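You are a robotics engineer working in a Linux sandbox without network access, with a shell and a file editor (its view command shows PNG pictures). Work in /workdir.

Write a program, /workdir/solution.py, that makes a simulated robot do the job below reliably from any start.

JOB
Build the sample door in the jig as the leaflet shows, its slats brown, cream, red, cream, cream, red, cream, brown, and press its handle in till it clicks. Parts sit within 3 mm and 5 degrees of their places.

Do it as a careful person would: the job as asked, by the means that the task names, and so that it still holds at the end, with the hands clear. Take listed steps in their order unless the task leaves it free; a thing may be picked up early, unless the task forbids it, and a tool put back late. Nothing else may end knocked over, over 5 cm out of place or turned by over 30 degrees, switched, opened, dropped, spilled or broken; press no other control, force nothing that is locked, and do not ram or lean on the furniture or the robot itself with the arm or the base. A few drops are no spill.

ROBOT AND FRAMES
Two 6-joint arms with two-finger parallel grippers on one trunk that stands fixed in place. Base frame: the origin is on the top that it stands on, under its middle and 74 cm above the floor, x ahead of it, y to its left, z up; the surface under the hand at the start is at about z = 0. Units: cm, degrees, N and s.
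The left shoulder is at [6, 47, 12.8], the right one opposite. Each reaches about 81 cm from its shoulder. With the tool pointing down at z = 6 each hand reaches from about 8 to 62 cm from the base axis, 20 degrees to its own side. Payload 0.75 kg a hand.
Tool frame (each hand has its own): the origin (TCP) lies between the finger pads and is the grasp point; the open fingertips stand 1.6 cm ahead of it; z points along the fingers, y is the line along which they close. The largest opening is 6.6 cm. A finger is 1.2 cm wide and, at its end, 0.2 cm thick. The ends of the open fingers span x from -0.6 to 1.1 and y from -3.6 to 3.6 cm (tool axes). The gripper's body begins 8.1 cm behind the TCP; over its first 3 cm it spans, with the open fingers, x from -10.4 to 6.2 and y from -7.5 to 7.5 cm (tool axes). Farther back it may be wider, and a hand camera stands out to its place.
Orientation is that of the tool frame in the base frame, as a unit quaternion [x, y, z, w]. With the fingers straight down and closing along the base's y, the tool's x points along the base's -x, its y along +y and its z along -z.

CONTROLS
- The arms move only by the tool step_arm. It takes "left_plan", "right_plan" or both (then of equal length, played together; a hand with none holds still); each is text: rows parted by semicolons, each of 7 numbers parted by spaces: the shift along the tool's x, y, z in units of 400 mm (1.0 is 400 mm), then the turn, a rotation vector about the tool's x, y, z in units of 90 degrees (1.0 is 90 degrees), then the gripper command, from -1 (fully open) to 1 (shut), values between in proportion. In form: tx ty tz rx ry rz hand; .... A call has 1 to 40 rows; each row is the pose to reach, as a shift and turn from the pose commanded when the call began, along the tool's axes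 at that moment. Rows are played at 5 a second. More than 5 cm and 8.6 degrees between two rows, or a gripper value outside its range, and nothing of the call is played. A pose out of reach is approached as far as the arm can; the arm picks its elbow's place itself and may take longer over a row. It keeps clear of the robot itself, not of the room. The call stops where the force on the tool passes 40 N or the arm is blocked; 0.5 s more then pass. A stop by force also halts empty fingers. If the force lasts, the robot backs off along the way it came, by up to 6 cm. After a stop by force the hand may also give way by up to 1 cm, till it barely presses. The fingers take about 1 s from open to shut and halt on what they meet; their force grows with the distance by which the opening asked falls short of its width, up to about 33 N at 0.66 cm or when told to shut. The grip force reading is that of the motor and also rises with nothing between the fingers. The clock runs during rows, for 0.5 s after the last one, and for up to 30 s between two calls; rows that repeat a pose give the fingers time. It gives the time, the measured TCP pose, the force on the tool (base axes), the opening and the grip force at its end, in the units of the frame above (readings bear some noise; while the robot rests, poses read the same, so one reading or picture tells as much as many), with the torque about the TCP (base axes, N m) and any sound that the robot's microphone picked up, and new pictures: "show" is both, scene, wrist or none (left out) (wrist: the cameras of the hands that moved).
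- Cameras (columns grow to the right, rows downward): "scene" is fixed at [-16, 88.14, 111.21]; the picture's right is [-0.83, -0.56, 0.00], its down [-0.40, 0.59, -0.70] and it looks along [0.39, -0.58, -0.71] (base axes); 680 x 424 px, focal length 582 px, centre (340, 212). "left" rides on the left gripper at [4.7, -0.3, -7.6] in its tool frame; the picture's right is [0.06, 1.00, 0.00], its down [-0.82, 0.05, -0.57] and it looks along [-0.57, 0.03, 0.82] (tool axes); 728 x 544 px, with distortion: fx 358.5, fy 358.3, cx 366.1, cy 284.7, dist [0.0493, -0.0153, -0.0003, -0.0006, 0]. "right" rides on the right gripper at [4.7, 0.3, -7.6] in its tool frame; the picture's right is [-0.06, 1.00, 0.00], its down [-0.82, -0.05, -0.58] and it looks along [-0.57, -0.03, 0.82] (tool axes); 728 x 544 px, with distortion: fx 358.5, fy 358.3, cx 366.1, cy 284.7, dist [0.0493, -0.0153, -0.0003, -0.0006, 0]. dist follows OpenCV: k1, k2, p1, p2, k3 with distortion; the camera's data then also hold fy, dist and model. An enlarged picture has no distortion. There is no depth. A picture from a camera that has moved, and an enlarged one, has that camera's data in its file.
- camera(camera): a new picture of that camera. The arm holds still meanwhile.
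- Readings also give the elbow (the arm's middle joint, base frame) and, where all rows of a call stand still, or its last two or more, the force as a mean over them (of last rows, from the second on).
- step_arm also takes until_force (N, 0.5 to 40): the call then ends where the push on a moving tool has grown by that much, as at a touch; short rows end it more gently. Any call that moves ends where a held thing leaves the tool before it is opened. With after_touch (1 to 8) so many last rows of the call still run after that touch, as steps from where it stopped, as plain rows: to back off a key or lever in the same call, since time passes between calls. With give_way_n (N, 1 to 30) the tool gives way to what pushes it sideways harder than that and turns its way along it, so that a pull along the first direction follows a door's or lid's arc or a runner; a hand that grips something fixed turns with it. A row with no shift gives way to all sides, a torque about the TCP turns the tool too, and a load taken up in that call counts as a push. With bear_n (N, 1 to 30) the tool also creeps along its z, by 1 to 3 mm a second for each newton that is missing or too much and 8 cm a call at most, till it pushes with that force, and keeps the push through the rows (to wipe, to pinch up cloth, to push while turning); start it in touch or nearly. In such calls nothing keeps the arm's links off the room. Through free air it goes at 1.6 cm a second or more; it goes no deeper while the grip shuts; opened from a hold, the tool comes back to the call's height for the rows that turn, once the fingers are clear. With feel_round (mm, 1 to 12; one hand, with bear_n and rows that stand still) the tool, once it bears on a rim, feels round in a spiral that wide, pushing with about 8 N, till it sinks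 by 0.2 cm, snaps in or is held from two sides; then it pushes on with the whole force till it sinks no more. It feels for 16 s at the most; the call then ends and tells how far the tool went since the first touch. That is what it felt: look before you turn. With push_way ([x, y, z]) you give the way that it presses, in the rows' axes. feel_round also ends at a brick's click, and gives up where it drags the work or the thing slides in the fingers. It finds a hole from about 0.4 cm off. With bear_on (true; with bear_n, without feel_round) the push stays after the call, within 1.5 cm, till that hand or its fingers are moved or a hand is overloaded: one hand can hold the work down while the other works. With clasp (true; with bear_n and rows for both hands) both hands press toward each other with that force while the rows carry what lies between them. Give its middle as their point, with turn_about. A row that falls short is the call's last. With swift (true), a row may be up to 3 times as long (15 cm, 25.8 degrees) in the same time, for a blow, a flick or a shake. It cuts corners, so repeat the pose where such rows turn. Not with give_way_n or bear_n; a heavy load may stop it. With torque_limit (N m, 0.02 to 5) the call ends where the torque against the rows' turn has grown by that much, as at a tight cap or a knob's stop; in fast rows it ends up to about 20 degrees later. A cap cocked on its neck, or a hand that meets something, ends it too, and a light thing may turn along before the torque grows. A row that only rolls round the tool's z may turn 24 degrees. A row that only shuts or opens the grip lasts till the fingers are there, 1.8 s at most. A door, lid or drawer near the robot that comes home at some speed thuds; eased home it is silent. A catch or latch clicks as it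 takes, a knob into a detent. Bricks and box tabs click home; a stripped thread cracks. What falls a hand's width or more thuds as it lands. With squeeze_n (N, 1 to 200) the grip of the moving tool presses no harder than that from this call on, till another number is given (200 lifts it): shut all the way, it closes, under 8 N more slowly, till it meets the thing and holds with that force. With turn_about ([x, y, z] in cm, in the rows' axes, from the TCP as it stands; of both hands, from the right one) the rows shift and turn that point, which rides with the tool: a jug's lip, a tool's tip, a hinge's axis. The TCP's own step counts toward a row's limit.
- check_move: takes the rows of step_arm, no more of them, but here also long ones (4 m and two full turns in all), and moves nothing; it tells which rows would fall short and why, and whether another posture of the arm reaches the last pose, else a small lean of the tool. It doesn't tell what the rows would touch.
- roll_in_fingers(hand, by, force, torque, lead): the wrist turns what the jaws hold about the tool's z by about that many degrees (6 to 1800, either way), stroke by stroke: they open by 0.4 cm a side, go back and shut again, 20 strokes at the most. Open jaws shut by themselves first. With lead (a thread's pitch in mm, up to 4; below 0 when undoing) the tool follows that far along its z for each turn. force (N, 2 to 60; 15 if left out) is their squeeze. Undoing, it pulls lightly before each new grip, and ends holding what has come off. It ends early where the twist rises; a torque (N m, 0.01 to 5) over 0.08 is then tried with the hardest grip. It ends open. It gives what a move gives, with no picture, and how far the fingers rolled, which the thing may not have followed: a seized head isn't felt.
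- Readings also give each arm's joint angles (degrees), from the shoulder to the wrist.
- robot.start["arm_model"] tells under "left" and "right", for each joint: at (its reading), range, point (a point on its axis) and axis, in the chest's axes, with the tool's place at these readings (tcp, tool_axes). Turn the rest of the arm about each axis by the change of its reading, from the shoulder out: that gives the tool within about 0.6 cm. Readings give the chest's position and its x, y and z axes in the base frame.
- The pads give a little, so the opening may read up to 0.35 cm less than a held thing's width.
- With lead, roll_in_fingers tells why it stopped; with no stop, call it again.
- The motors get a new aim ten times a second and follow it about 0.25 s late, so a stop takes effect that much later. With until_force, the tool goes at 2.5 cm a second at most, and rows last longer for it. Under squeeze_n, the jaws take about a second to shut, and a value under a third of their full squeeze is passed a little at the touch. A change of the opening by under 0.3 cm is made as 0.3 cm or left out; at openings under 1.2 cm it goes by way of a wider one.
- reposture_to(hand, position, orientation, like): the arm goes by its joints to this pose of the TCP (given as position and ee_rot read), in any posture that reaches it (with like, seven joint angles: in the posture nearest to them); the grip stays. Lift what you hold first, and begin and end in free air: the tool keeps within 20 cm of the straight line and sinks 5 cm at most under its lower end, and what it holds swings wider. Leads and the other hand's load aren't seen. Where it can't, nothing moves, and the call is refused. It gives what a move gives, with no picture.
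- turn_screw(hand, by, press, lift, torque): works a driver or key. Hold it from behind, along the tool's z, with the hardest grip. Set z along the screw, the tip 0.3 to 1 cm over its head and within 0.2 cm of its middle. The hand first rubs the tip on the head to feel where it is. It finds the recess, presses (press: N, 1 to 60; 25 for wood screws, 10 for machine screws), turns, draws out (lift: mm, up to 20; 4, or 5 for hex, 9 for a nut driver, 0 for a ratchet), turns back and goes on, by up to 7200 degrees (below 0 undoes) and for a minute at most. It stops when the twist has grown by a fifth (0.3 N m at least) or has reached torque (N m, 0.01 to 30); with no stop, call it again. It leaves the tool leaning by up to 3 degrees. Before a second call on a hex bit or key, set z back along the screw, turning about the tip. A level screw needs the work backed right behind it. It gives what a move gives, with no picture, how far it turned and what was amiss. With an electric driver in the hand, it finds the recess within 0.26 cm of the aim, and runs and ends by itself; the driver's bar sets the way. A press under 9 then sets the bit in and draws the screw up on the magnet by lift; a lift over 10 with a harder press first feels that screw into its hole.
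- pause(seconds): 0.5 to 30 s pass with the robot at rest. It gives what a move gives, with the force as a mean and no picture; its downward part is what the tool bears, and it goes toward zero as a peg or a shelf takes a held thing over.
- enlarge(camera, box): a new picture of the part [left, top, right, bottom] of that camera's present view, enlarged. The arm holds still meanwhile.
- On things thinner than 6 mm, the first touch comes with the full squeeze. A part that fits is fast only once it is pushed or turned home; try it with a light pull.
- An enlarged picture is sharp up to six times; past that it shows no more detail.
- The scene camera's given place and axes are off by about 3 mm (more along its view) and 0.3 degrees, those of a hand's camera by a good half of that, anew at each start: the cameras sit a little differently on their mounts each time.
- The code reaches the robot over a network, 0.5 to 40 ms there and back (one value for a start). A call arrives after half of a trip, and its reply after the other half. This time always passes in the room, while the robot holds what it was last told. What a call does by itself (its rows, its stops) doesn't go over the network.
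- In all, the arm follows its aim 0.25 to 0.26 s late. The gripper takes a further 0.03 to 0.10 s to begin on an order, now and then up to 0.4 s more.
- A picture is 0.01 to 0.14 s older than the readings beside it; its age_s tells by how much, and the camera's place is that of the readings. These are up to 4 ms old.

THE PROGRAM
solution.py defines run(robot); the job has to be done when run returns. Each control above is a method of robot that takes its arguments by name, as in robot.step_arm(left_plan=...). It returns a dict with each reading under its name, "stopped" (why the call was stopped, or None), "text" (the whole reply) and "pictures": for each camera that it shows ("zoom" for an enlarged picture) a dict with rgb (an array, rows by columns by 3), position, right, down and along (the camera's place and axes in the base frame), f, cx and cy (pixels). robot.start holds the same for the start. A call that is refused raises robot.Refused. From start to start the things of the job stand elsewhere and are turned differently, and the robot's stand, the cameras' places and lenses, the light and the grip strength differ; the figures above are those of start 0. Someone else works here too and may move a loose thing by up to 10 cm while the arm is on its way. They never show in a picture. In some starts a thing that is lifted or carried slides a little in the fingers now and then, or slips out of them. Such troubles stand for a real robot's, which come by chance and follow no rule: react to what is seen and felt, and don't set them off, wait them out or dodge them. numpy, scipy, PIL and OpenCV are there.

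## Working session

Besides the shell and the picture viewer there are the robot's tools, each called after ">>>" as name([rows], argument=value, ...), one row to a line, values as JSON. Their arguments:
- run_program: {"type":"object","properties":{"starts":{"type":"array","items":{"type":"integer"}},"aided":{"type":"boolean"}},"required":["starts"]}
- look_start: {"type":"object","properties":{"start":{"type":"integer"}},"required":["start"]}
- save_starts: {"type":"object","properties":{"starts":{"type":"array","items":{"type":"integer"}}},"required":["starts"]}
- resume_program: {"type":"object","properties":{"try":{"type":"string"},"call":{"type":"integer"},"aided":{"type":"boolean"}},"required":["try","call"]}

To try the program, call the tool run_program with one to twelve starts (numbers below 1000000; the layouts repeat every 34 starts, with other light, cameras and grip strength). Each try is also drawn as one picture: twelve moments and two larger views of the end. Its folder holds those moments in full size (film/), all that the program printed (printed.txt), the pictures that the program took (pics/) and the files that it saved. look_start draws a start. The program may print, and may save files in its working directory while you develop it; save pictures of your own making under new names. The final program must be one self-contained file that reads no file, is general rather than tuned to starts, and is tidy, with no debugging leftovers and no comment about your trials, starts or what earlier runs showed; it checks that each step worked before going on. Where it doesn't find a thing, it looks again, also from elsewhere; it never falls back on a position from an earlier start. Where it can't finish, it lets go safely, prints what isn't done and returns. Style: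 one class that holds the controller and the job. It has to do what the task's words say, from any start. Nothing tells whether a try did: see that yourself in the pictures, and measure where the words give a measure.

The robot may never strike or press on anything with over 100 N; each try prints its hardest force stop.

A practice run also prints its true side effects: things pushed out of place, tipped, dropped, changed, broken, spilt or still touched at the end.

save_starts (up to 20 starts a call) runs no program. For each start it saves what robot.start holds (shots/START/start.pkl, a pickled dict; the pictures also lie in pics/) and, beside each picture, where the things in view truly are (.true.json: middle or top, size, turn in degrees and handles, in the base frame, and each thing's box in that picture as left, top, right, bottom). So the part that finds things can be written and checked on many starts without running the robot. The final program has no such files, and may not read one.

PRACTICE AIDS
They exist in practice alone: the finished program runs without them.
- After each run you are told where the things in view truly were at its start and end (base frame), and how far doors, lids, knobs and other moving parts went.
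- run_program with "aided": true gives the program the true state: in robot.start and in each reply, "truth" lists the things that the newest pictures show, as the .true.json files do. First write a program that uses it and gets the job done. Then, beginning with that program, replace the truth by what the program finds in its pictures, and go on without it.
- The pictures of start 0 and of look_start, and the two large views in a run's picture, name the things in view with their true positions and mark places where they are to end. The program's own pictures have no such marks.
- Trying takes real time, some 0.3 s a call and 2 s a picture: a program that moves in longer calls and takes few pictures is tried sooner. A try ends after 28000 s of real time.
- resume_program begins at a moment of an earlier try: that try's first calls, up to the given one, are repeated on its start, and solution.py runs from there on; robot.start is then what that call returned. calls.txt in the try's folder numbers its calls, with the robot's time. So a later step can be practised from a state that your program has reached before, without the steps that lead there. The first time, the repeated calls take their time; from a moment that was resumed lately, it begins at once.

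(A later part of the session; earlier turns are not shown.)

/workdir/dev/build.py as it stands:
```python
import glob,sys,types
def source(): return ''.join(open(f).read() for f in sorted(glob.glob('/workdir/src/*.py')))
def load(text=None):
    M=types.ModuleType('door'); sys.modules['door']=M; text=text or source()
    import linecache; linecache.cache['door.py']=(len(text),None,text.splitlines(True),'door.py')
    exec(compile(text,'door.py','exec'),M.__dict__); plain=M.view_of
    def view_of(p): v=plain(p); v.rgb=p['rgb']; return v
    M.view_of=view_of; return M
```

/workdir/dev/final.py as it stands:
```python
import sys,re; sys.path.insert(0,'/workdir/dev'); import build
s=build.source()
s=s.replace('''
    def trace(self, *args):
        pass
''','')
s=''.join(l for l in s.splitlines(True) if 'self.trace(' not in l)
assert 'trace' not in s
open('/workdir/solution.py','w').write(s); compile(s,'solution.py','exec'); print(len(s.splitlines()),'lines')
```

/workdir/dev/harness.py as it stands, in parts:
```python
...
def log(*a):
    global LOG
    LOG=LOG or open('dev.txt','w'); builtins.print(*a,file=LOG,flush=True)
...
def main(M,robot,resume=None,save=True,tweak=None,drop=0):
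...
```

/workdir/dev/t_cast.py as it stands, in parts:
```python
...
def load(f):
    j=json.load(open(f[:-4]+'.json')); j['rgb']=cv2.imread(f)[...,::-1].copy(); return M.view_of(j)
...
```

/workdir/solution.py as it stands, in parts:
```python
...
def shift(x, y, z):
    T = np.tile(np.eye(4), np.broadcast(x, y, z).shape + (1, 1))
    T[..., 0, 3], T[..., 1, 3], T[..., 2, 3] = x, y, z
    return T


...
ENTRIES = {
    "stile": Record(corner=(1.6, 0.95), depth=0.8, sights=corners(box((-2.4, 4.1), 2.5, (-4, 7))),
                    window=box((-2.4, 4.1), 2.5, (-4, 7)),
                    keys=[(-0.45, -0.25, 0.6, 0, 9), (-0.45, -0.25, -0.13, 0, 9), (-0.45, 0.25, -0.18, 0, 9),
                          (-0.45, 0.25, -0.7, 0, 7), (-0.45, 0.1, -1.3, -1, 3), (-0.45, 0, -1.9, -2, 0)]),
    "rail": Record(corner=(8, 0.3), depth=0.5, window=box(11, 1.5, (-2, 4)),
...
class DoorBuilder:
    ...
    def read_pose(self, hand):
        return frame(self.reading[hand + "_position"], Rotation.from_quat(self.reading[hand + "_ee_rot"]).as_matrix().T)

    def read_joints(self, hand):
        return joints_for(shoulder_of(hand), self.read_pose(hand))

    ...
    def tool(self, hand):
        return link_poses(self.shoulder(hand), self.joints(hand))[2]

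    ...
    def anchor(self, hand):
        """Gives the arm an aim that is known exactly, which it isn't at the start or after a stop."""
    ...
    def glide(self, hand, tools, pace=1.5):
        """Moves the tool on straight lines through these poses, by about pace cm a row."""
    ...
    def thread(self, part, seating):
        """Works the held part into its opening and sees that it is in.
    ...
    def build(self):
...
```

```bash
cd /workdir && grep -n -A22 "^ENTRIES" src/a_geometry.py; cat dev/sol_keys.py; cat dev/harness.py; cat runs/065_start154/dev.txt | head -70
```

```text
258:ENTRIES = {
259-    "stile": Record(corner=(1.6, 0.95), depth=0.8, sights=corners(box((-2.4, 4.1), 2.5, (-4, 7))),
260-                    window=box((-2.4, 4.1), 2.5, (-4, 7)),
261-                    keys=[(-0.45, -0.25, 0.6, 0, 9), (-0.45, -0.25, -0.13, 0, 9), (-0.45, 0.25, -0.18, 0, 9),
262-                          (-0.45, 0.25, -0.7, 0, 7), (-0.45, 0.1, -1.3, -1, 3), (-0.45, 0, -1.9, -2, 0)]),
263-    "rail": Record(corner=(8, 0.3), depth=0.5, window=box(11, 1.5, (-2, 4)),
264-                   sights=np.vstack([corners(end) for end in mirrored(box((7, 11), 1.2, 1.5), "x")]),
265-                   keys=[(-0.3, -0.25, 0.5, 2.5, 8), (-0.3, -0.25, -0.15, 2.5, 8), (-0.3, 0.45, -0.45, 2.7, 8),
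266-                         (0.2, 0, -0.5, 2.9, 8), (0.2, -0.25, -0.5, 2.7, 8), (0.2, -0.25, -0.5, 1.25, 8),
267-                         (0.2, 0.45, -0.6, 0.35, 7), (0, 0, -1.2, 0, 0)]),
268-    "handle": Record(corner=(3, 0.15), depth=0.25, sights=corners(box(4.5, 1, (0, 3))), window=box(7, 1.5, (-2, 5)),
269-                     keys=[(-0.5, -0.25, 0.5, 7, 12), (-0.5, -0.25, -0.15, 7, 12), (-0.5, 0.4, -0.35, 7, 12),
270-                           (-0.5, 0.1, -0.45, 7, 0), (0.35, 0, -0.45, 7, 0), (0.35, 0, -0.55, 0, 0),
271-                           (-0.05, 0, -0.75, 0, 0)]),
272-}
273-
274-
275-# ---------------------------------------------------------------- the robot
276-
277-HANDS = ("left", "right")
278-OTHER = {"left": "right", "right": "left"}
279-SIDE = {"left": 1, "right": -1}
280-ELBOW, FOREARM, WRIST = (5.955, 0, 30.0), 30.0, 19.98
import sys,glob; sys.path.insert(0,'/workdir/dev')
from harness import *
M=build.load(); globals().update({k:v for k,v in M.__dict__.items() if k[0]!='_'})
def run(robot):
    def tweak(d):
        for h,a in d.arms.items(): a.aim,a.goal,a.adrift=d.read_pose(h),d.read_joints(h),True; d.anchor(h)
    def seat(self,part,seating):
        hand, way = seating.hand, ENTRIES["rail"]
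        mouth = self.mouth(part, seating.place)
        upright = frame((0, 0, 0), (inverse(mouth) @ seating.place)[:3, :3].round().T)
        foot = shift(0, 0, abs(upright[2, :3]) @ -part.shape.bounds[0]) @ upright
        self.watch(part, seating, carry(mouth, way.sights)); window = carry(mouth, corners(way.window))
        def poses(keys):
            along, across, up, pitch, roll = np.array(keys, float).T
            return (self.mouth(part, seating.place) @ shift(along, across, up) @ shift(*way.corner, 0)
                    @ turn("y", pitch) @ turn("x", -roll) @ shift(*-np.array(way.corner), 0) @ foot)
        E=lambda T,m: carry(inverse(m)@T@inverse(foot),[(8,0,0),(-8,0,0)]).ravel()
        for attempt in range(6):
            log('ROUND',attempt)
            self.sight_at_door(hand, window, 1.0)
            hover = poses([way.keys[0]])[0]
            self.carry_through(hand, [shift(0, 0, 0.8) @ hover, hover], 0.7)
            self.settle(hand, hover @ inverse(part.grasp))
            seen=self.sight_at_door(hand, window, 0.3); m=self.mouth(part,seating.place); G=part.grasp.copy(); H=part.in_hand.copy()
            log('K hover want',E(hover,m),'seen',E(seen,m),'F',self.reading[hand+'_force'],'trim',self.arms[hand].trim,'way',self.arms[hand].way)
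            for k,P in enumerate(poses(way.keys[1:])):
                self.glide(hand,[P@inverse(G)],0.25)
                seen=self.sight_at_door(hand, window, 0.6); m2=self.mouth(part,seating.place)
                tops=[carry(inverse(m2)@s.pose,[(12*np.sign(s.pose[2,0]),0,1.6)])[0][0] for s in self.built[:2]]
                log('K',k+1,'want',E(P,m),'arm',E(self.tool(hand)@G,m),'seen',E(seen,m2),'faces',np.array(tops),'F',self.reading[hand+'_force'])
            self.glide(hand, [shift(0, 0, 2.8) @ self.tool(hand)], 0.5)
        raise RuntimeError('done')
    M.DoorBuilder.seat=seat
    main(M,robot,resume=('063_start154',405),save=False,tweak=tweak)
import sys,os,time,pickle,builtins,traceback,numpy as np
sys.path.insert(0,'/workdir/dev')
import build
np.set_printoptions(suppress=True,linewidth=220,precision=2)
class Wrap:
    def __init__(s,robot):
        s._r=robot; s.start=robot.start; s.Refused=robot.Refused; s.n=0; s.calls=[]; s.truth=robot.start.get('truth'); s.time=0; s.real=0
    def __getattr__(s,name):
        f=getattr(s._r,name)
        def call(**k):
            t=time.time(); r=f(**k); s.n+=1; s.real+=time.time()-t; s.time=r.get('time_s',s.time)
            if r.get('truth'): s.truth=r['truth']
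            s.calls.append((s.n,name,k,{a:b for a,b in r.items() if a!='pictures'})); return r
        return call
LOG=None
def log(*a):
    global LOG
    LOG=LOG or open('dev.txt','w'); builtins.print(*a,file=LOG,flush=True)
def truth_things(w):
    t=w.truth
    return t['things'] if isinstance(t,dict) else t
def parts_from_truth(M,things):
    out=[]; fx=[]
    for t in things:
        n=t['name']; x,y,z=t['centre']; T=M.shift(x,y,0)@M.turn('z',t['yaw'])
        if n=='leaflet':
            fx=[(T@M.turn('z',180)@M.shift(0,9.6,0)@M.turn('x',27),M.box(21.5,(-15,0.2),(0,30))),(np.eye(4),M.box((x+10,100),100,(0,100)))]; continue
        kind='slat' if 'slat' in n else 'slotted rail' if 'slotted' in n else 'rail' if 'rail' in n else 'stile' if 'stile' in n else 'handle'
        sh=M.SHAPES[kind]
        T=T@M.shift(0,0,sh.half[2]) if kind not in('stile','handle') else T@M.shift(0,0,.95)@M.turn('z',90)@M.turn('x',-90) if kind=='stile' else T@M.shift(0,0,.68)@M.turn('x',92)
        out.append(M.Record(kind=kind,wood=n.split()[0] if kind=='slat' else 'brass' if kind=='handle' else 'oak',shape=sh,pose=T))
    return out,fx
def places(M,jig):
    out=[('stile','oak',jig@M.turn('z',a)@M.shift(M.POCKET_MIDDLE,0,12.82)@M.turn('y',-90)) for a in(0,180)]; z=3.
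    for k,w in[('rail','oak')]+[('slat',w) for w in'walnut maple cherry maple'.split()]+[('rail','oak')]+[('slat',w) for w in'maple cherry maple walnut'.split()]+[('slotted rail','oak')]:
        h=M.SHAPES[k].half[2]; out.append((k,w,jig@M.shift(0,0,z+h))); z+=2*h
    return out+[('handle','brass',jig@M.shift(0,0,z+1.05))]
import cv2,show
def instrument(M,w):
    """logs fits and steps"""
    fit=M.fit_edges; M.NFIT=0; os.makedirs('fits',exist_ok=True)
    def fit_edges(views,bodies,others,freedoms,*a,**k):
        M.NFIT+=1; tones=[v.tone for v in views]
        if M.SAVE:
            big=[{k:v.__dict__.pop(k) for k in('tone','tints','edges','free') if k in v.__dict__} for v in views]
            blob=pickle.dumps((views,bodies,others,freedoms))
            for v,t in zip(views,big): v.__dict__.update(t)
        t=time.time(); r=fit(views,bodies,others,freedoms,*a,**k)
        log(f'  fit {M.NFIT} call {w.n}',' '.join(f'{b.shown:.0f}:{b.found:.2f}' for b in bodies),'|',' '.join(str(f.step) for f in freedoms[:M.NSTEP]),'%.1fs'%(time.time()-t))
        fresh=M.LASTFIT!=w.n; M.LASTFIT=w.n
        if M.SAVE and fresh and bodies[0].found<0.8 and bodies[0].shown>0: open(f'fits/{M.NFIT:03d}.pkl','wb').write(blob)
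        if M.SAVE and (fresh or bodies[0].found>0.6): cv2.imwrite(f'fits/{M.NFIT:03d}.jpg',np.hstack([cv2.resize(show.overlay(M,v,bodies,others),(728,544)) for v in views]))
        return r
    M.fit_edges=fit_edges; M.SAVE=True; M.NSTEP=3; M.LASTFIT=-1
    def wrap(name,after=None):
        f=getattr(M.DoorBuilder,name)
        def g(s,*a,**k):
            if not after: log(name,[x if isinstance(x,str) else getattr(x,'kind','') for x in a if isinstance(x,str) or hasattr(x,'kind')],'call',w.n,'t',w.time,'real',round(w.real))
            n=w.n; r=f(s,*a,**k)
            if after: after(s,r,w.n-n,*a)
            return r
        setattr(M.DoorBuilder,name,g)
    for n in('inspect','examine','drag','pick','hand_over','watch','confirm','press','put_down','finish','straighten','square','step_aside'): wrap(n)
    M.DoorBuilder.trace=lambda s,*a: log('  trace',*[np.round(x,2) if isinstance(x,(float,list,np.ndarray)) else x for x in a])
    M.print=lambda *a: (log('PRINT',*a),builtins.print(*a))
    wrap('sight_built',lambda s,r,n,*a: log('  heights',r))
    adv=M.DoorBuilder.advance
    def advance(s):
        checkpoint(s,w,str(w.n),quiet=True); log('STEP',len(s.built),s.holder(),'call',w.n,'t',w.time)
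        if s.confirmed>=getattr(M,'STOP',99): raise RuntimeError('enough')
        adv(s)
    M.DoorBuilder.advance=advance
    def settled(s,r,n,h,tool,*a): d,an=M.apart(s.tool(h),tool); log(f'  settle {h[0]} {r:.2f} n={n} {d:.2f} {an:.2f}')
    wrap('settle',settled)
    wrap('grip',lambda s,r,n,h,o: log(f'  grip {h[0]} {o:.1f} -> {s.width(h)} F {s.reading[h+"_grip_force"]} n={n}'))
    def sent(s,r,n,h,*a):
        if not r: log('  STOP',h,'call',w.n,s.read_joints(h).round(),s.tool(h)[:3,3].round(),s.reading['stopped'],[l for l in s.reading['text'].split('\n') if l and not l.startswith(('left_','right_','chest','time','stops so far')) and 'joints allow a turn' not in l])
        else:
            l=[l for l in s.reading['text'].split('\n') if l and not l.startswith(('left_','right_','chest','time','stops so far')) and 'joints allow a turn' not in l]
            if l: log('  note',l)
    wrap('send',sent)
def checkpoint(d,w,name,extra=None,quiet=False):
    for a in d.arms.values(): a.lens.rgb=a.lens.tone=None
    st={k:v for k,v in d.__dict__.items() if k not in('robot','reading','probe','start','survey')}; pickle.dump((st,extra,w.n),open(f'ck_{name}.pkl','wb'))
    if not quiet: log('CHECKPOINT',name,'call',w.n)
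def restore(d,path):
    st,extra,n=pickle.load(open(path,'rb')); d.__dict__.update(st); return extra
def true_parts(M,st):
    import json
    return parts_from_truth(M,json.load(open(f'/workdir/shots/{st%34}/pics/000_scene.true.json'))['things'])[0]
def compare(M,d,T):
    out=[]; used=set(); E=[]
    for t in T:
        stuff={'walnut':'brown','maple':'cream','cherry':'red'}.get(t.wood,t.wood)
        p=min(d.loose,key=lambda p:M.length(p.pose[:2,3]-t.pose[:2,3]),default=None); e=p.pose[:2,3]-t.pose[:2,3] if p else np.array([99,99])
        if M.length(e)>4: out.append(f'MISSED {t.kind} {stuff} {t.pose[:2,3]}'); continue
        used.add(id(p)); E.append([*e,p.rank])
        if (p.kind,p.stuff)!=(t.kind,stuff): out.append(f'WRONG {t.kind} {stuff} as {p.kind} {p.stuff} {t.pose[:2,3]} r{p.rank:.2f}')
        elif p.kind in('stile','handle') and p.pose[:3,2]@t.pose[:3,2]<0: out.append(f'FLIP {p.kind}')
    out+=[f'EXTRA {p.kind} {p.stuff} {p.pose[:2,3]} r{p.rank:.2f}' for p in d.loose if id(p) not in used]
    E=np.array(E).reshape(-1,3); m=np.median(E[:,:2],0)
    return f'offset {m} worst {M.length(E[:,:2]-m).max(initial=0):.1f} minrank {E[:,2].min(initial=9):.2f} '+'; '.join(out)
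def keep_views(M):
    f=M.DoorBuilder.take_picture; V=[]
    def g(s,*a,**k):
        v=f(s,*a,**k); V.append(M.Record(**{a:b for a,b in v.__dict__.items() if a!='tone'})); return v
    M.DoorBuilder.take_picture=g; return V
def droppy(M,w,st,p):
    rnd=np.random.default_rng(st+int(time.time())%1000*1000); play,note,follow=M.DoorBuilder.play,M.DoorBuilder.note_hold,M.DoorBuilder.follow; S={'left':None,'n':set()}
    def note_hold(s,hand,part,*a):
        note(s,hand,part,*a); step=len(s.built)
        S['left']=rnd.uniform(3,45) if step not in S['n'] and rnd.random()<p*(1 if part.kind=='slat' else 1.6) else None
    def f(s,hand,way):
        S['on']=True
        try: return follow(s,hand,way)
        finally: S['on']=False
    def g(s,hand,joints):
        arm=s.arms[hand]
        if not(S.get('on') and arm.held and S['left']): return play(s,hand,joints)
        P=np.vstack([s.tool(hand)[:3,3],M.link_poses(s.shoulder(hand),joints)[2][:,:3,3]]); c=np.cumsum(M.length(np.diff(P,axis=0)))
        if c[-1]<S['left']: S['left']-=c[-1]; return play(s,hand,joints)
        k=int(np.searchsorted(c,S['left']))+1; S['left']=None; S['n'].add(len(s.built))
        play(s,hand,joints[:k]); T=s.tool(hand)@arm.held.grasp
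        log('  DROP',arm.held.kind,'call',w.n,T[:3,3].round(),T[:3,0].round(1),'jig',s.jig.pose[:2,3].round())
        s.grip(hand,6.6); s.send(hand,[arm.aim]*3)
        if abs(s.tool(hand)[2,1])>.75: s.send(hand,[arm.aim@M.shift(0,0,-2.5)]*3)
        s.grip(hand,0); return False
    M.DoorBuilder.play,M.DoorBuilder.note_hold,M.DoorBuilder.follow=g,note_hold,f
def main(M,robot,resume=None,save=True,tweak=None,drop=0):
    w=Wrap(robot); instrument(M,w); M.SAVE=save; st=int(os.getcwd().split('start')[-1].split('_')[0])
    if drop: droppy(M,w,st,drop)
    try:
        if resume:
            ck=pickle.load(open(f'/workdir/runs/{resume[0]}/ck_{resume[1]}.pkl','rb')); d=M.DoorBuilder.__new__(M.DoorBuilder); d.__dict__.update(ck[0]); d.robot=w; d.reading=robot.start; w.n=ck[2]; d.survey=lambda:None
            upgrade(M,d)
            if tweak: tweak(d)
        else:
            d=M.DoorBuilder(w); sv=d.survey
            def survey(): sv(); log('SURVEY',w.time,d.jig.pose[:2,3],compare(M,d,true_parts(M,st)),list(d.fixtures))
            d.survey=survey
        d.build()
    except Exception: log(traceback.format_exc())
    log('end',w.time,round(w.real)); pickle.dump(w.calls,open('calls.pkl','wb'))
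def upgrade(M,d):
    for t in d.things()+[a.held for a in d.arms.values() if a.held]: t.shape=M.SHAPES[t.kind]
    d.__dict__.setdefault('confirmed',len(d.built)); d.__dict__.setdefault('clicked',False); d.__dict__.setdefault('surveyed',True); d.__dict__.setdefault('failed_grasps',[])
    d.disturbed=bool(d.disturbed)
    for t in d.things()+[a.held for a in d.arms.values() if a.held]: t.__dict__.setdefault('examined',False)
    for a in d.arms.values():
        if a.held:
            a.held.__dict__.setdefault('in_hand',a.held.grasp); a.held.__dict__.setdefault('setbacks',0); a.held.hold.__dict__.setdefault('margin',1); a.held.hold.__dict__.setdefault('middle',M.grasps_for(a.held.kind)[0].middle)
def find_resume(run,robot):
    import re
    st=int(os.getcwd().split('start')[-1].split('_')[0]); name=f'{run}_start{st}'
    C=[(abs(float(m[2])-robot.start['time_s']),int(m[1])) for m in re.finditer(r'^STEP \d+ \w+ call (\d+) t ([\d.]+)',open(f'/workdir/runs/{name}/dev.txt').read(),re.M)]
    return name,min(C,key=lambda c:(c[0],-c[1]))[1]
STEP 7 left call 407 t 623.0
  fit 1 call 408 16:1.00 | [ 0.11 -0.09  0.07  0.15 -0.55  0.38] [0. 0. 0. 0. 0. 0.] 0.0s
watch ['rail'] call 408 t 623.0 real 2
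ROUND 0
  fit 2 call 412 64:0.95 42:0.95 27:0.96 26:1.00 15:1.00 16:0.94 | [-0.12 -0.03 -0.   -0.93  0.82  0.21] [ 0.15 -0.08  0.03 -0.07  0.19  0.  ] [ 0.07  0.08  0.04  0.03 -0.18 -0.18] 0.2s
  settle l 0.04 n=1 0.04 0.34
  fit 3 call 416 65:0.95 39:0.97 3:1.00 25:0.88 0:0.00 0:0.00 | [ 0.03  0.   -0.01  0.09 -0.06  0.05] [ 0.14 -0.1  -0.06  0.11 -0.05  0.23] [-0.05  0.07  0.01  0.01 -0.06 -0.11] 0.3s
K hover want [ 7.68 -0.19  0.56 -8.31 -0.18  1.25] seen [ 7.65 -0.09  0.57 -8.34 -0.07  1.19] F [-0.5, -1.0, 0.9] trim [ 0.1   0.1   0.45  1.05  0.16 -0.79] way [ 1.  1.  1.  1.  1. -1.]
  fit 4 call 419 66:0.95 38:0.95 4:1.00 33:1.00 0:0.00 0:0.00 | [-0.01 -0.    0.01  0.39 -0.   -0.19] [ 0.11 -0.08 -0.01  0.07 -0.03  0.02] [ 0.01  0.02  0.06 -0.02 -0.14 -0.1 ] 0.3s
K 1 want [ 7.7  -0.25 -0.11 -8.28 -0.25  0.59] arm [ 7.74 -0.26 -0.09 -8.25 -0.19  0.62] seen [ 7.58 -0.16 -0.08 -8.4  -0.1   0.68] faces [ 7.5 -7.5] F [-0.2, -0.5, 1.6]
  fit 5 call 422 65:0.95 47:0.96 27:1.00 23:1.00 15:1.00 14:1.00 | [ 0.04 -0.01 -0.04 -0.34 -0.03  0.21] [ 0.08 -0.09 -0.01  0.13 -0.06  0.22] [-0.05  0.04  0.01 -0.02 -0.08 -0.09] 0.2s
K 2 want [ 7.7   0.45 -0.41 -8.28  0.45  0.35] arm [ 7.83  0.2  -0.69 -8.16  0.23  0.05] seen [ 7.7   0.01 -0.64 -8.28  0.32  0.09] faces [ 7.53 -7.53] F [2.4, -4.8, -1.1]
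  fit 6 call 425 64:0.92 43:0.95 28:1.00 23:1.00 0:0.00 0:0.00 | [-0.    0.   -0.   -0.1   0.04  0.03] [ 0.08 -0.06 -0.    0.13 -0.05  0.17] [-0.01  0.03  0.02 -0.02 -0.09 -0.13] 0.2s
K 3 want [ 8.2   0.   -0.46 -7.78  0.    0.35] arm [ 7.97  0.05 -0.81 -8.01  0.16  0.07] seen [ 7.77 -0.03 -0.8  -8.2   0.32  0.06] faces [ 7.48 -7.48] F [0.5, -4.5, 0.1]
  fit 7 call 428 65:0.92 38:0.95 6:0.83 26:0.96 0:0.00 0:0.00 | [ 0.01  0.    0.    0.02 -0.03 -0.04] [ 0.08 -0.04 -0.05  0.09 -0.06  0.18] [-0.04  0.08  0.04  0.02 -0.09 -0.11] 0.2s
K 4 want [ 8.2  -0.25 -0.46 -7.78 -0.25  0.3 ] arm [ 8.05 -0.23 -0.78 -7.93 -0.12  0.04] seen [ 7.92 -0.05 -0.76 -8.06 -0.01  0.06] faces [ 7.52 -7.52] F [-1.6, 2.4, -0.8]
  fit 8 call 431 61:0.93 38:0.97 5:1.00 29:0.97 0:0.00 0:0.00 | [-0.02 -0.    0.01 -0.03 -0.05  0.01] [ 0.07 -0.05 -0.06  0.19 -0.04  0.29] [-0.02  0.1   0.04  0.04 -0.09 -0.16] 0.2s
K 5 want [ 8.2  -0.25 -0.46 -7.8  -0.25 -0.11] arm [ 8.18 -0.31 -0.78 -7.82 -0.32 -0.46] seen [ 8.04 -0.05 -0.77 -7.96 -0.07 -0.46] faces [ 7.55 -7.55] F [0.3, -1.2, 0.0]
  fit 9 call 434 59:0.95 40:0.93 9:1.00 41:0.90 0:0.00 0:0.00 | [-0.02  0.    0.01 -0.01 -0.03  0.  ] [ 0.08 -0.11 -0.02  0.21 -0.06  0.23] [-0.04 -0.04 -0.01 -0.09 -0.1  -0.  ] 0.2s
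K 6 want [ 8.2   0.45 -0.56 -7.8   0.45 -0.47] arm [ 8.24  0.09 -1.09 -7.76  0.12 -1.12] seen [ 8.05 -0.05 -1.09 -7.95 -0.06 -1.12] faces [ 7.57 -7.57] F [2.5, -5.3, -0.9]
  fit 10 call 437 55:0.98 42:0.93 9:1.00 28:1.00 0:0.00 0:0.00 | [ 0.04  0.   -0.01 -0.71  0.01  0.26] [ 0.05 -0.12 -0.    0.05  0.14  0.04] [-0.01 -0.    0.1  -0.04 -0.15 -0.08] 0.2s
K 7 want [ 8.   0.  -1.2 -8.   0.  -1.2] arm [ 8.02 -0.08 -1.88 -7.98 -0.09 -2.09] seen [ 7.92 -0.04 -1.93 -8.08 -0.03 -2.02] faces [ 7.5 -7.5] F [-0.1, -1.0, -2.5]
ROUND 1
  fit 11 call 440 56:1.00 44:0.93 0:0.00 24:0.96 0:0.00 0:0.00 | [ 0.01  0.   -0.   -0.23  0.05  0.13] [ 0.09 -0.1   0.04  0.    0.08  0.05] [-0.   -0.    0.08 -0.05 -0.14 -0.09] 0.2s
  settle l 0.11 n=2 0.11 0.28
  fit 12 call 445 65:0.97 39:0.97 6:1.00 25:0.88 0:0.00 0:0.00 | [-0.   -0.    0.    0.77 -0.01 -0.32] [ 0.07 -0.07 -0.06  0.11 -0.18  0.17] [-0.05  0.08  0.04  0.04 -0.07 -0.1 ] 0.2s
K hover want [ 7.7  -0.14  0.56 -8.28 -0.25  1.26] seen [ 7.61  0.09  0.69 -8.38 -0.07  1.24] F [-0.7, 1.5, -1.7] trim [ 0.04  0.13 -0.14 -0.07 -0.04  0.32] way [ 1. -1. -1. -1. -1.  1.]
  fit 13 call 448 64:0.95 38:0.97 4:1.00 31:1.00 0:0.00 0:0.00 | [-0.03 -0.    0.02  0.21  0.06 -0.12] [ 0.08 -0.07 -0.03  0.1   0.    0.14] [-0.04  0.04  0.02 -0.01 -0.08 -0.09] 0.2s
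K 1 want [ 7.7  -0.25 -0.11 -8.28 -0.25  0.59] arm [ 7.64 -0.21 -0.03 -8.34 -0.17  0.69] seen [ 7.48 -0.13  0.06 -8.51 -0.14  0.85] faces [ 7.55 -7.55] F [0.1, -0.5, 0.5]
  fit 14 call 451 65:0.92 48:0.96 28:1.00 23:0.96 15:1.00 14:1.00 | [ 0.03 -0.01 -0.03  0.07 -0.05  0.04] [ 0.07 -0.07 -0.    0.14 -0.05  0.14] [-0.03  0.03  0.01 -0.01 -0.09 -0.07] 0.2s
K 2 want [ 7.7   0.45 -0.41 -8.28  0.45  0.35] arm [ 7.73  0.27 -0.68 -8.25  0.25 -0.02] seen [ 7.54  0.03 -0.57 -8.44  0.35  0.09] faces [ 7.5 -7.5] F [2.5, -4.8, -0.6]
  fit 15 call 454 66:0.92 46:0.98 28:0.86 25:1.00 15:1.00 13:1.00 | [ 0.    0.   -0.   -0.15  0.01  0.06] [ 0.08 -0.03  0.    0.11 -0.04  0.19] [ 0.02  0.05  0.03 -0.   -0.13 -0.13] 0.2s
K 3 want [ 8.2   0.   -0.46 -7.78  0.    0.35] arm [ 7.93  0.17 -0.78 -8.05  0.24 -0.02] seen [ 7.59 -0.01 -0.69 -8.39  0.34  0.1 ] faces [ 7.46 -7.46] F [1.1, -5.3, -1.1]
  fit 16 call 457 64:0.92 39:0.97 5:1.00 34:1.00 0:0.00 0:0.00 | [-0.02  0.01  0.03 -0.02  0.01 -0.06] [ 0.1  -0.07 -0.04  0.12 -0.11  0.17] [-0.02  0.07  0.05  0.04 -0.1  -0.11] 0.2s
K 4 want [ 8.2  -0.25 -0.46 -7.78 -0.25  0.3 ] arm [ 8.14 -0.21 -0.46 -7.85 -0.26  0.22] seen [ 7.91 -0.05 -0.35 -8.07 -0.17  0.36] faces [ 7.55 -7.55] F [-0.9, 2.8, -0.5]
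  fit 17 call 460 60:0.95 38:0.97 5:1.00 26:1.00 0:0.00 0:0.00 | [ 0.02 -0.   -0.02  0.06 -0.01 -0.02] [ 0.09 -0.04 -0.05  0.13 -0.06  0.2 ] [-0.03  0.09  0.05  0.04 -0.09 -0.12] 0.2s
K 5 want [ 8.2  -0.25 -0.46 -7.8  -0.25 -0.11] arm [ 8.08 -0.23 -0.6  -7.92 -0.24 -0.28] seen [ 7.92 -0.06 -0.53 -8.07 -0.16 -0.17] faces [ 7.54 -7.54] F [1.2, -1.6, 0.7]
  fit 18 call 463 59:0.92 44:0.91 27:1.00 40:0.82 0:0.00 0:0.00 | [-0.03  0.03  0.09 -0.17 -0.45  0.37] [ 0.05 -0.03 -0.06  0.45  0.06  0.23] [-0.05 -0.02 -0.04 -0.08 -0.07 -0.02] 0.2s
K 6 want [ 8.2   0.45 -0.56 -7.8   0.45 -0.47] arm [ 8.15  0.19 -1.2  -7.84  0.15 -1.39] seen [ 8.   -0.06 -1.1  -8.   -0.07 -1.33] faces [ 7.54 -7.54] F [2.1, -3.0, -2.9]
  fit 19 call 466 51:0.94 42:0.93 8:1.00 25:1.00 0:0.00 0:0.00 | [ 0.02 -0.02 -0.08 -1.29  0.37  0.26] [ 0.05 -0.14 -0.01  0.05  0.11 -0.03] [-0.01  0.03  0.12  0.   -0.12 -0.1 ] 0.2s
K 7 want [ 8.   0.  -1.2 -8.   0.  -1.2] arm [ 7.88 -0.05 -1.84 -8.12 -0.06 -2.08] seen [ 7.82 -0.16 -1.82 -8.18 -0.12 -1.93] faces [ 7.59 -7.59] F [-0.6, -0.5, -2.1]
ROUND 2
  fit 20 call 469 51:0.98 44:0.95 3:1.00 23:0.96 0:0.00 0:0.00 | [-0.01 -0.01  0.    0.9   0.08 -0.41] [ 0.1  -0.11 -0.01  0.02  0.02 -0.08] [ 0.01  0.03  0.07 -0.01 -0.14 -0.12] 0.2s
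  settle l 0.05 n=4 0.05 0.05
  fit 21 call 476 64:0.97 40:0.95 6:1.00 24:0.92 0:0.00 0:0.00 | [-0.   -0.    0.    0.46 -0.01 -0.2 ] [ 0.05 -0.06 -0.07  0.08 -0.25  0.25] [-0.01  0.06  0.02  0.02 -0.08 -0.1 ] 0.3s
K hover want [ 7.74 -0.1   0.55 -8.25 -0.23  1.25] seen [ 7.6   0.07  0.63 -8.39 -0.08  1.21] F [0.3, -0.6, -2.7] trim [ 0.12 -0.48 -0.07  0.33  0.16  0.01] way [ 1. -1. -1. -1. -1.  1.]
  fit 22 call 479 64:0.97 39:0.97 0:0.00 23:1.00 0:0.00 0:0.00 | [ 0.    0.   -0.    0.06 -0.03 -0.02] [ 0.03 -0.1  -0.09  0.1  -0.25  0.28] [-0.08  0.05  0.05  0.02 -0.05 -0.07] 0.3s
K 1 want [ 7.7  -0.25 -0.11 -8.28 -0.25  0.59] arm [ 7.84 -0.28  0.36 -8.14 -0.32  1.22] seen [ 7.71 -0.35  0.42 -8.26 -0.26  1.3 ] faces [ 7.57 -7.57] F [1.3, -1.2, 0.1]
  fit 23 call 482 65:0.95 35:0.97 30:1.00 31:1.00 16:1.00 16:1.00 | [-0.01 -0.    0.01  0.27  0.   -0.13] [ 0.08 -0.06 -0.04  0.07 -0.06  0.19] [-0.05  0.09  0.    0.04 -0.05 -0.1 ] 0.5s
K 2 want [ 7.7   0.45 -0.41 -8.28  0.45  0.35] arm [ 7.8   0.38 -0.04 -8.19  0.33  0.69] seen [ 7.61  0.41  0.08 -8.37  0.41  0.88] faces [ 7.58 -7.58] F [2.0, -4.2, -0.9]
  fit 24 call 485 65:0.95 41:0.98 22:1.00 39:1.00 0:0.00 0:0.00 | [-0.02  0.    0.01 -0.16  0.05  0.09] [ 0.09  0.02 -0.05  0.02 -0.1   0.24] [-0.07  0.04  0.02  0.   -0.02 -0.09] 0.3s
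K 3 want [ 8.2   0.   -0.46 -7.78  0.    0.35] arm [ 8.15  0.1  -0.23 -7.83  0.08  0.54] seen [ 8.02  0.09 -0.12 -7.96  0.1   0.67] faces [ 7.58 -7.58] F [0.4, -4.7, -1.8]
  fit 25 call 488 64:0.98 41:0.98 0:0.00 31:0.97 0:0.00 0:0.00 | [ 0.01 -0.   -0.   -0.06  0.01  0.02] [ 0.1  -0.07 -0.04  0.13 -0.06  0.25] [-0.04  0.06 -0.02  0.01 -0.06 -0.1 ] 0.2s
K 4 want [ 8.2  -0.25 -0.46 -7.78 -0.25  0.3 ] arm [ 8.28 -0.36  0.03 -7.7  -0.4   0.87] seen [ 8.1  -0.4   0.2  -7.88 -0.35  1.07] faces [ 7.59 -7.59] F [-0.6, 3.4, -1.1]
  fit 26 call 491 65:0.98 39:0.97 0:0.00 40:0.93 0:0.00 0:0.00 | [-0.    0.02  0.07  0.23 -0.43  0.2 ] [ 0.04 -0.02 -0.12  0.5   0.15  0.18] [-0.08  0.04 -0.   -0.01 -0.05 -0.07] 0.2s
K 5 want [ 8.2  -0.25 -0.46 -7.8  -0.25 -0.11] arm [ 8.22 -0.39 -0.03 -7.77 -0.41  0.51] seen [ 8.1  -0.45  0.14 -7.89 -0.36  0.68] faces [ 7.58 -7.58] F [0.6, -2.1, -0.3]
  fit 27 call 494 66:0.97 49:0.96 25:1.00 41:0.88 15:1.00 16:1.00 | [-0.02  0.    0.01 -0.26 -0.01  0.11] [ 0.05 -0.02 -0.08  0.45  0.11  0.18] [-0.01  0.02 -0.03 -0.04 -0.11 -0.01] 0.2s
K 6 want [ 8.2   0.45 -0.56 -7.8   0.45 -0.47] arm [ 8.24  0.25 -0.38 -7.76  0.27 -0.29] seen [ 7.99  0.04 -0.22 -8.01  0.07 -0.11] faces [ 7.55 -7.55] F [2.3, -5.1, -0.7]
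  fit 28 call 497 56:0.96 42:0.93 4:1.00 24:1.00 0:0.00 0:0.00 | [ 0.06 -0.02 -0.09 -0.75  0.36  0.04] [ 0.09 -0.1   0.01  0.01  0.08  0.01] [ 0.    0.04  0.11 -0.   -0.12 -0.1 ] 0.2s
K 7 want [ 8.   0.  -1.2 -8.  -0.  -1.2] arm [ 8.01 -0.02 -1.01 -7.98 -0.13 -1.02] seen [ 7.83 -0.1  -0.92 -8.16 -0.1  -0.8 ] faces [ 7.56 -7.56] F [0.2, -0.8, -1.5]
ROUND 3
  fit 29 call 500 55:0.95 41:0.95 0:0.00 27:1.00 0:0.00 0:0.00 | [-0.05  0.02  0.08  0.94 -0.29 -0.18] [ 0.05 -0.05 -0.09  0.32  0.02  0.03] [-0.01  0.02  0.03 -0.04 -0.1  -0.09] 0.2s
  settle l 0.07 n=1 0.07 0.44
  fit 30 call 504 65:0.97 40:0.97 6:1.00 25:0.92 0:0.00 0:0.00 | [-0.01 -0.02 -0.05 -0.08  0.31 -0.16] [ 0.05 -0.07 -0.08  0.14 -0.18  0.25] [-0.    0.06 -0.01 -0.01 -0.08 -0.11] 0.2s
K hover want [ 7.72 -0.14  0.54 -8.26 -0.26  1.24] seen [ 7.59  0.05  0.6  -8.39 -0.09  1.28] F [0.3, -0.6, 0.6] trim [ 0.01  0.2   0.35  0.82  0.08 -0.62] way [-1.  1.  1.  1.  1. -1.]
  fit 31 call 507 66:0.98 39:0.97 5:1.00 32:1.00 0:0.00 0:0.00 | [ 0.   -0.   -0.01  0.06  0.06 -0.06] [ 0.11 -0.06 -0.04  0.11 -0.08  0.16] [ 0.02  0.06 -0.02 -0.01 -0.09 -0.12] 0.3s
K 1 want [ 7.7  -0.25 -0.11 -8.28 -0.25  0.59] arm [ 7.66 -0.18 -0.31 -8.32 -0.2   0.37] seen [ 7.52 -0.08 -0.19 -8.47 -0.17  0.52] faces [ 7.52 -7.52] F [-0.5, 0.1, -0.3]
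  fit 32 call 510 65:0.85 42:0.95 29:0.97 36:0.81 15:1.00 14:1.00 | [ 0.05 -0.01 -0.04  0.14 -0.08 -0.03] [ 0.1  -0.08  0.02  0.06 -0.15  0.19] [-0.04  0.06 -0.06 -0.01 -0.07 -0.03] 0.2s
  fit 33 call 510 66:0.86 42:0.95 29:0.97 36:0.81 15:1.00 14:1.00 | [ 0.03 -0.01 -0.03 -0.26  0.01  0.11] [ 0.09 -0.09  0.03  0.1  -0.07  0.18] [-0.01  0.03 -0.04 -0.03 -0.1  -0.03] 0.2s
K 2 want [ 7.7   0.45 -0.41 -8.28  0.45  0.35] arm [ 7.75  0.25 -0.84 -8.23  0.28 -0.01] seen [ 7.51 -0.   -0.71 -8.46  0.11  0.12] faces [ 7.49 -7.49] F [2.4, -4.7, 1.2]
```

```bash
cd /workdir && cat > dev/sol_pitch.py <<'EOF'
import sys,glob; sys.path.insert(0,'/workdir/dev')
from harness import *
M=build.load()
OLD=list(M.ENTRIES['rail'].keys)
NEW=[(-0.3, -0.25, 0.5, 4, 8), (-0.3, -0.25, -0.15, 4, 8), (-0.3, 0.45, -0.45, 4.2, 8),
     (0.25, 0, -0.5, 4.4, 8), (0.25, -0.25, -0.5, 4, 8), (0.25, -0.25, -0.5, 1.25, 8),
     (0.2, 0.45, -0.6, 0.35, 7), (0, 0, -1.2, 0, 0)]
def run(robot):
    def tweak(d):
        for h,a in d.arms.items(): a.aim,a.goal,a.adrift=d.read_pose(h),d.read_joints(h),True; d.anchor(h)
    def seat(s,part,seating):
        for k in range(16):
            log('ROUND',k,'new' if k%2 else 'old')
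            M.ENTRIES['rail'].keys=NEW if k%2 else OLD
            try:
                s.thread(part,seating)
                s.glide(seating.hand,[M.shift(0,0,3)@s.tool(seating.hand)],0.5)
            except M.Setback as e: log('FAILED',e)
        raise RuntimeError('done')
    M.DoorBuilder.seat=seat
    main(M,robot,resume=('063_start154',405),save=False,tweak=tweak)
EOF
cp dev/sol_pitch.py solution.py
```

```text
(no output)
```

>>> resume_program(try="061_start154", call=405)

```text
start 154: the program ran to its end; ended at 1094 s after 413 calls; force stops 0; side effects: sd rail0 is still touched; picture: runs/066_start154/film.png
truly, at the start (base frame, cm): grooved oak stile middle [42.3, -40.1, 1.0], turned -78.0 degrees; grooved oak stile middle [50.6, -51.1, 1.0], turned -72.0 degrees; plain oak rail middle [14.2, -18.2, 1.5], turned -180.0 degrees; walnut slat middle [45.0, 23.7, 0.8], turned -81.0 degrees; maple slat middle [27.6, 7.0, 0.8], turned -87.0 degrees; cherry slat middle [49.7, 17.8, 0.8], turned -92.0 degrees; maple slat middle [33.0, 18.6, 0.8], turned 80.0 degrees; plain oak rail middle [11.5, -31.1, 1.5], turned -53.0 degrees; maple slat middle [54.5, 29.6, 0.8], turned -95.0 degrees; cherry slat middle [22.1, 33.2, 0.8], turned -137.0 degrees; maple slat middle [15.7, 9.3, 0.8], turned 120.0 degrees; walnut slat middle [58.3, -1.5, 0.8], turned 174.0 degrees; slotted oak rail middle [57.9, -14.5, 1.5], turned 104.0 degrees; brass carrying handle middle [28.5, -12.5, 0.7], turned -54.0 degrees; leaflet middle [67.3, 23.4, 13.3], turned -90.0 degrees
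truly, at the end (base frame, cm): grooved oak stile middle [41.1, -19.2, 12.8], turned -90.0 degrees; grooved oak stile middle [41.0, -0.9, 12.8], turned 90.0 degrees; plain oak rail middle [41.2, -10.4, 26.3], turned 90.0 degrees; walnut slat middle [41.0, -10.0, 6.8], turned 90.0 degrees; maple slat middle [41.0, -10.0, 8.4], turned 90.0 degrees; cherry slat middle [41.0, -10.0, 10.0], turned 90.0 degrees; maple slat middle [33.0, 18.6, 0.8], turned 80.0 degrees; plain oak rail middle [41.0, -10.0, 4.5], turned 90.0 degrees; maple slat middle [41.0, -10.0, 11.6], turned -90.0 degrees; cherry slat middle [22.1, 33.2, 0.8], turned -137.0 degrees; maple slat middle [15.7, 9.3, 0.8], turned 120.0 degrees; walnut slat middle [16.8, -8.3, 0.8], turned -140.0 degrees; slotted oak rail middle [57.9, -14.5, 1.5], turned 104.0 degrees; brass carrying handle middle [28.5, -12.5, 0.7], turned -54.0 degrees
```

```bash
cd /workdir; grep -E "ROUND|trace thread|FAILED|Traceback|Error|^end" runs/066_start154/dev.txt; cp dev/solution_056.py solution.py
```

```text
ROUND 0 old
  trace thread 0 [ 7.78  0.05 -0.51 -8.21  0.12  0.09] [-0.73  2.14 -0.22]
  trace thread 1 [ 7.88 -0.08 -1.87 -8.12 -0.07 -1.94] [-1.03 -0.24 -0.04]
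ROUND 1 new
  trace thread 0 [ 7.75  0.06 -1.81 -8.25 -0.02 -1.92] [-0.   -0.39  0.29]
ROUND 2 old
  trace thread 0 [ 7.77  0.15  0.06 -8.23  0.32  0.11] [-0.58  0.17 -0.59]
  trace thread 1 [ 7.54  0.15  0.03 -8.46  0.26 -0.  ] [-1.14 -0.11 -0.4 ]
  trace thread 2 [ 7.76 -0.01 -1.48 -8.24  0.   -1.47] [-1.23  0.02 -0.02]
ROUND 3 new
  trace thread 0 [ 7.83  0.05 -1.93 -8.17 -0.02 -2.13] [-0.27 -0.74  0.24]
ROUND 4 old
  trace thread 0 [ 7.52  0.57 -0.17 -8.47  0.7  -0.05] [-0.85  0.43 -0.49]
  trace thread 1 [ 7.75 -0.05 -1.95 -8.25  0.09 -2.07] [-1.18 -0.43 -0.52]
ROUND 5 new
  trace thread 0 [ 7.75  0.22 -0.64 -8.24  0.18  0.03] [-0.77  2.4   0.15]
  trace thread 1 [ 7.72 -0.02 -1.64 -8.28  0.02 -1.69] [-0.63 -0.15 -0.15]
ROUND 6 old
  trace thread 0 [ 7.75  0.18 -0.57 -8.24  0.32  0.04] [-1.04  2.19 -0.49]
  trace thread 1 [ 7.77  0.14 -0.45 -8.23  0.2   0.01] [-1.    1.62 -0.18]
  trace thread 2 [ 7.69  0.19 -0.55 -8.3   0.35  0.  ] [-0.24  1.97 -0.55]
  trace thread 3 [ 7.53  0.53 -0.74 -8.46  0.72 -0.07] [-0.51  2.41 -0.69]
FAILED the rail doesn't go in
ROUND 7 new
  trace thread 0 [ 7.52  0.38 -0.4  -8.48  0.47  0.01] [-0.54  1.47 -0.34]
  trace thread 1 [ 7.65  0.06 -0.61 -8.34  0.1   0.01] [ 0.34  2.22 -0.14]
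  trace thread 2 [ 7.85  0.   -1.85 -8.15  0.01 -2.06] [-0.31 -0.74 -0.02]
ROUND 8 old
  trace thread 0 [ 7.58  0.09 -0.62 -8.41  0.11  0.03] [-0.67  2.33 -0.07]
  trace thread 1 [ 7.91 -0.01 -1.11 -8.09 -0.07 -1.18] [-0.83 -0.25  0.23]
ROUND 9 new
  trace thread 0 [ 7.52  0.36 -0.65 -8.46  0.42  0.01] [-0.43  2.39 -0.2 ]
  trace thread 1 [ 7.82  0.06 -1.95 -8.18 -0.01 -2.09] [-0.28 -0.49  0.28]
ROUND 10 old
  trace thread 0 [ 7.78  0.16 -0.46 -8.21  0.17  0.  ] [-0.48  1.66 -0.02]
  trace thread 1 [ 7.8   0.09 -1.53 -8.2   0.16 -1.74] [-0.56 -0.74 -0.25]
ROUND 11 new
  trace thread 0 [ 7.66  0.34 -0.62 -8.34  0.48 -0.18] [-0.    1.59 -0.53]
  trace thread 1 [ 7.79 -0.04 -1.79 -8.21 -0.05 -1.97] [-0.16 -0.65  0.03]
ROUND 12 old
  trace thread 0 [ 7.62  0.   -0.64 -8.36  0.1   0.05] [ 0.56  2.46 -0.38]
  trace thread 1 [ 7.79 -0.04 -1.82 -8.21 -0.03 -1.96] [-0.31 -0.5  -0.02]
ROUND 13 new
  trace thread 0 [ 7.61  0.23 -0.64 -8.38  0.31 -0.01] [-0.54  2.28 -0.27]
  trace thread 1 [ 7.56  0.44 -0.56 -8.44  0.5  -0.08] [-0.94  1.72 -0.22]
  trace thread 2 [ 7.48  0.46 -0.66 -8.51  0.6  -0.01] [ 0.01  2.33 -0.51]
  trace thread 3 [ 7.73  0.1  -0.54 -8.26  0.24 -0.  ] [-0.44  1.92 -0.51]
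FAILED the rail doesn't go in
ROUND 14 old
  trace thread 0 [ 7.85  0.04 -1.99 -8.15  0.05 -2.13] [-0.47 -0.53 -0.02]
ROUND 15 new
  trace thread 0 [ 7.74  0.12 -0.5  -8.25  0.12  0.02] [-0.64  1.86  0.01]
  trace thread 1 [ 7.8   0.08 -1.92 -8.2  -0.03 -2.02] [-0.16 -0.33  0.4 ]
Traceback (most recent call last):
RuntimeError: done
end 1094.1 660
```

```bash
cd /workdir && python dev/final.py && python dev/lint.py; cp solution.py dev/solution_067.py; rm -rf dev/src_067; cp -r src dev/src_067; diff dev/solution_056.py solution.py | head -60
```

```text
2331 lines
never used: ['__init__']
attributes never read: set()
long lines 0
620a621,634
> def colours_of(view):
>     """How light, red and yellow each pixel is, as logarithms."""
>     red, green, blue = np.moveaxis(2 * np.log(view.tone + 8), -1, 0)
>     return np.dstack([green, red - green, green - blue])
> 
> 
> def wood_in(view):
>     """How red and yellow the bench looks to a camera in a view down on it; the jig and the leaflet are less so."""
>     spots = np.stack(np.meshgrid(np.arange(6, 50.0), np.arange(-45, 45.0), 0), -1).reshape(-1, 3)
>     pixels = project(view, spots)
>     seen = in_picture(view, pixels) & ~hidden(screens_of(view, []), spots, view.pose[:3, 3])
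>     return np.percentile(sample(colours_of(view), pixels[seen]), 70, axis=0)[1:]
> 
> 
623,624c637
<     red, green, blue = np.moveaxis(2 * np.log(view.tone + 8), -1, 0)
<     tints = np.dstack([green, red - green, green - blue])
---
>     tints = colours_of(view)
626c639
<     wooden = bench & unclipped & (coarse[..., 1] > 0.02) & (coarse[..., 2] > 0.03)
---
>     wooden = bench & unclipped & (coarse[..., 1:] > view.wood - (0.08, 0.13)).all(-1)
825a839,841
>         for hand, arm in self.arms.items():
>             arm.lens.screens = self.screens(hand, arm.lens.pose)
>             arm.wood = wood_in(arm.lens)
891c907
<         view.screens = self.screens(hand, view.pose)
---
>         view.screens, view.wood = self.screens(hand, view.pose), self.arms[hand].wood
```

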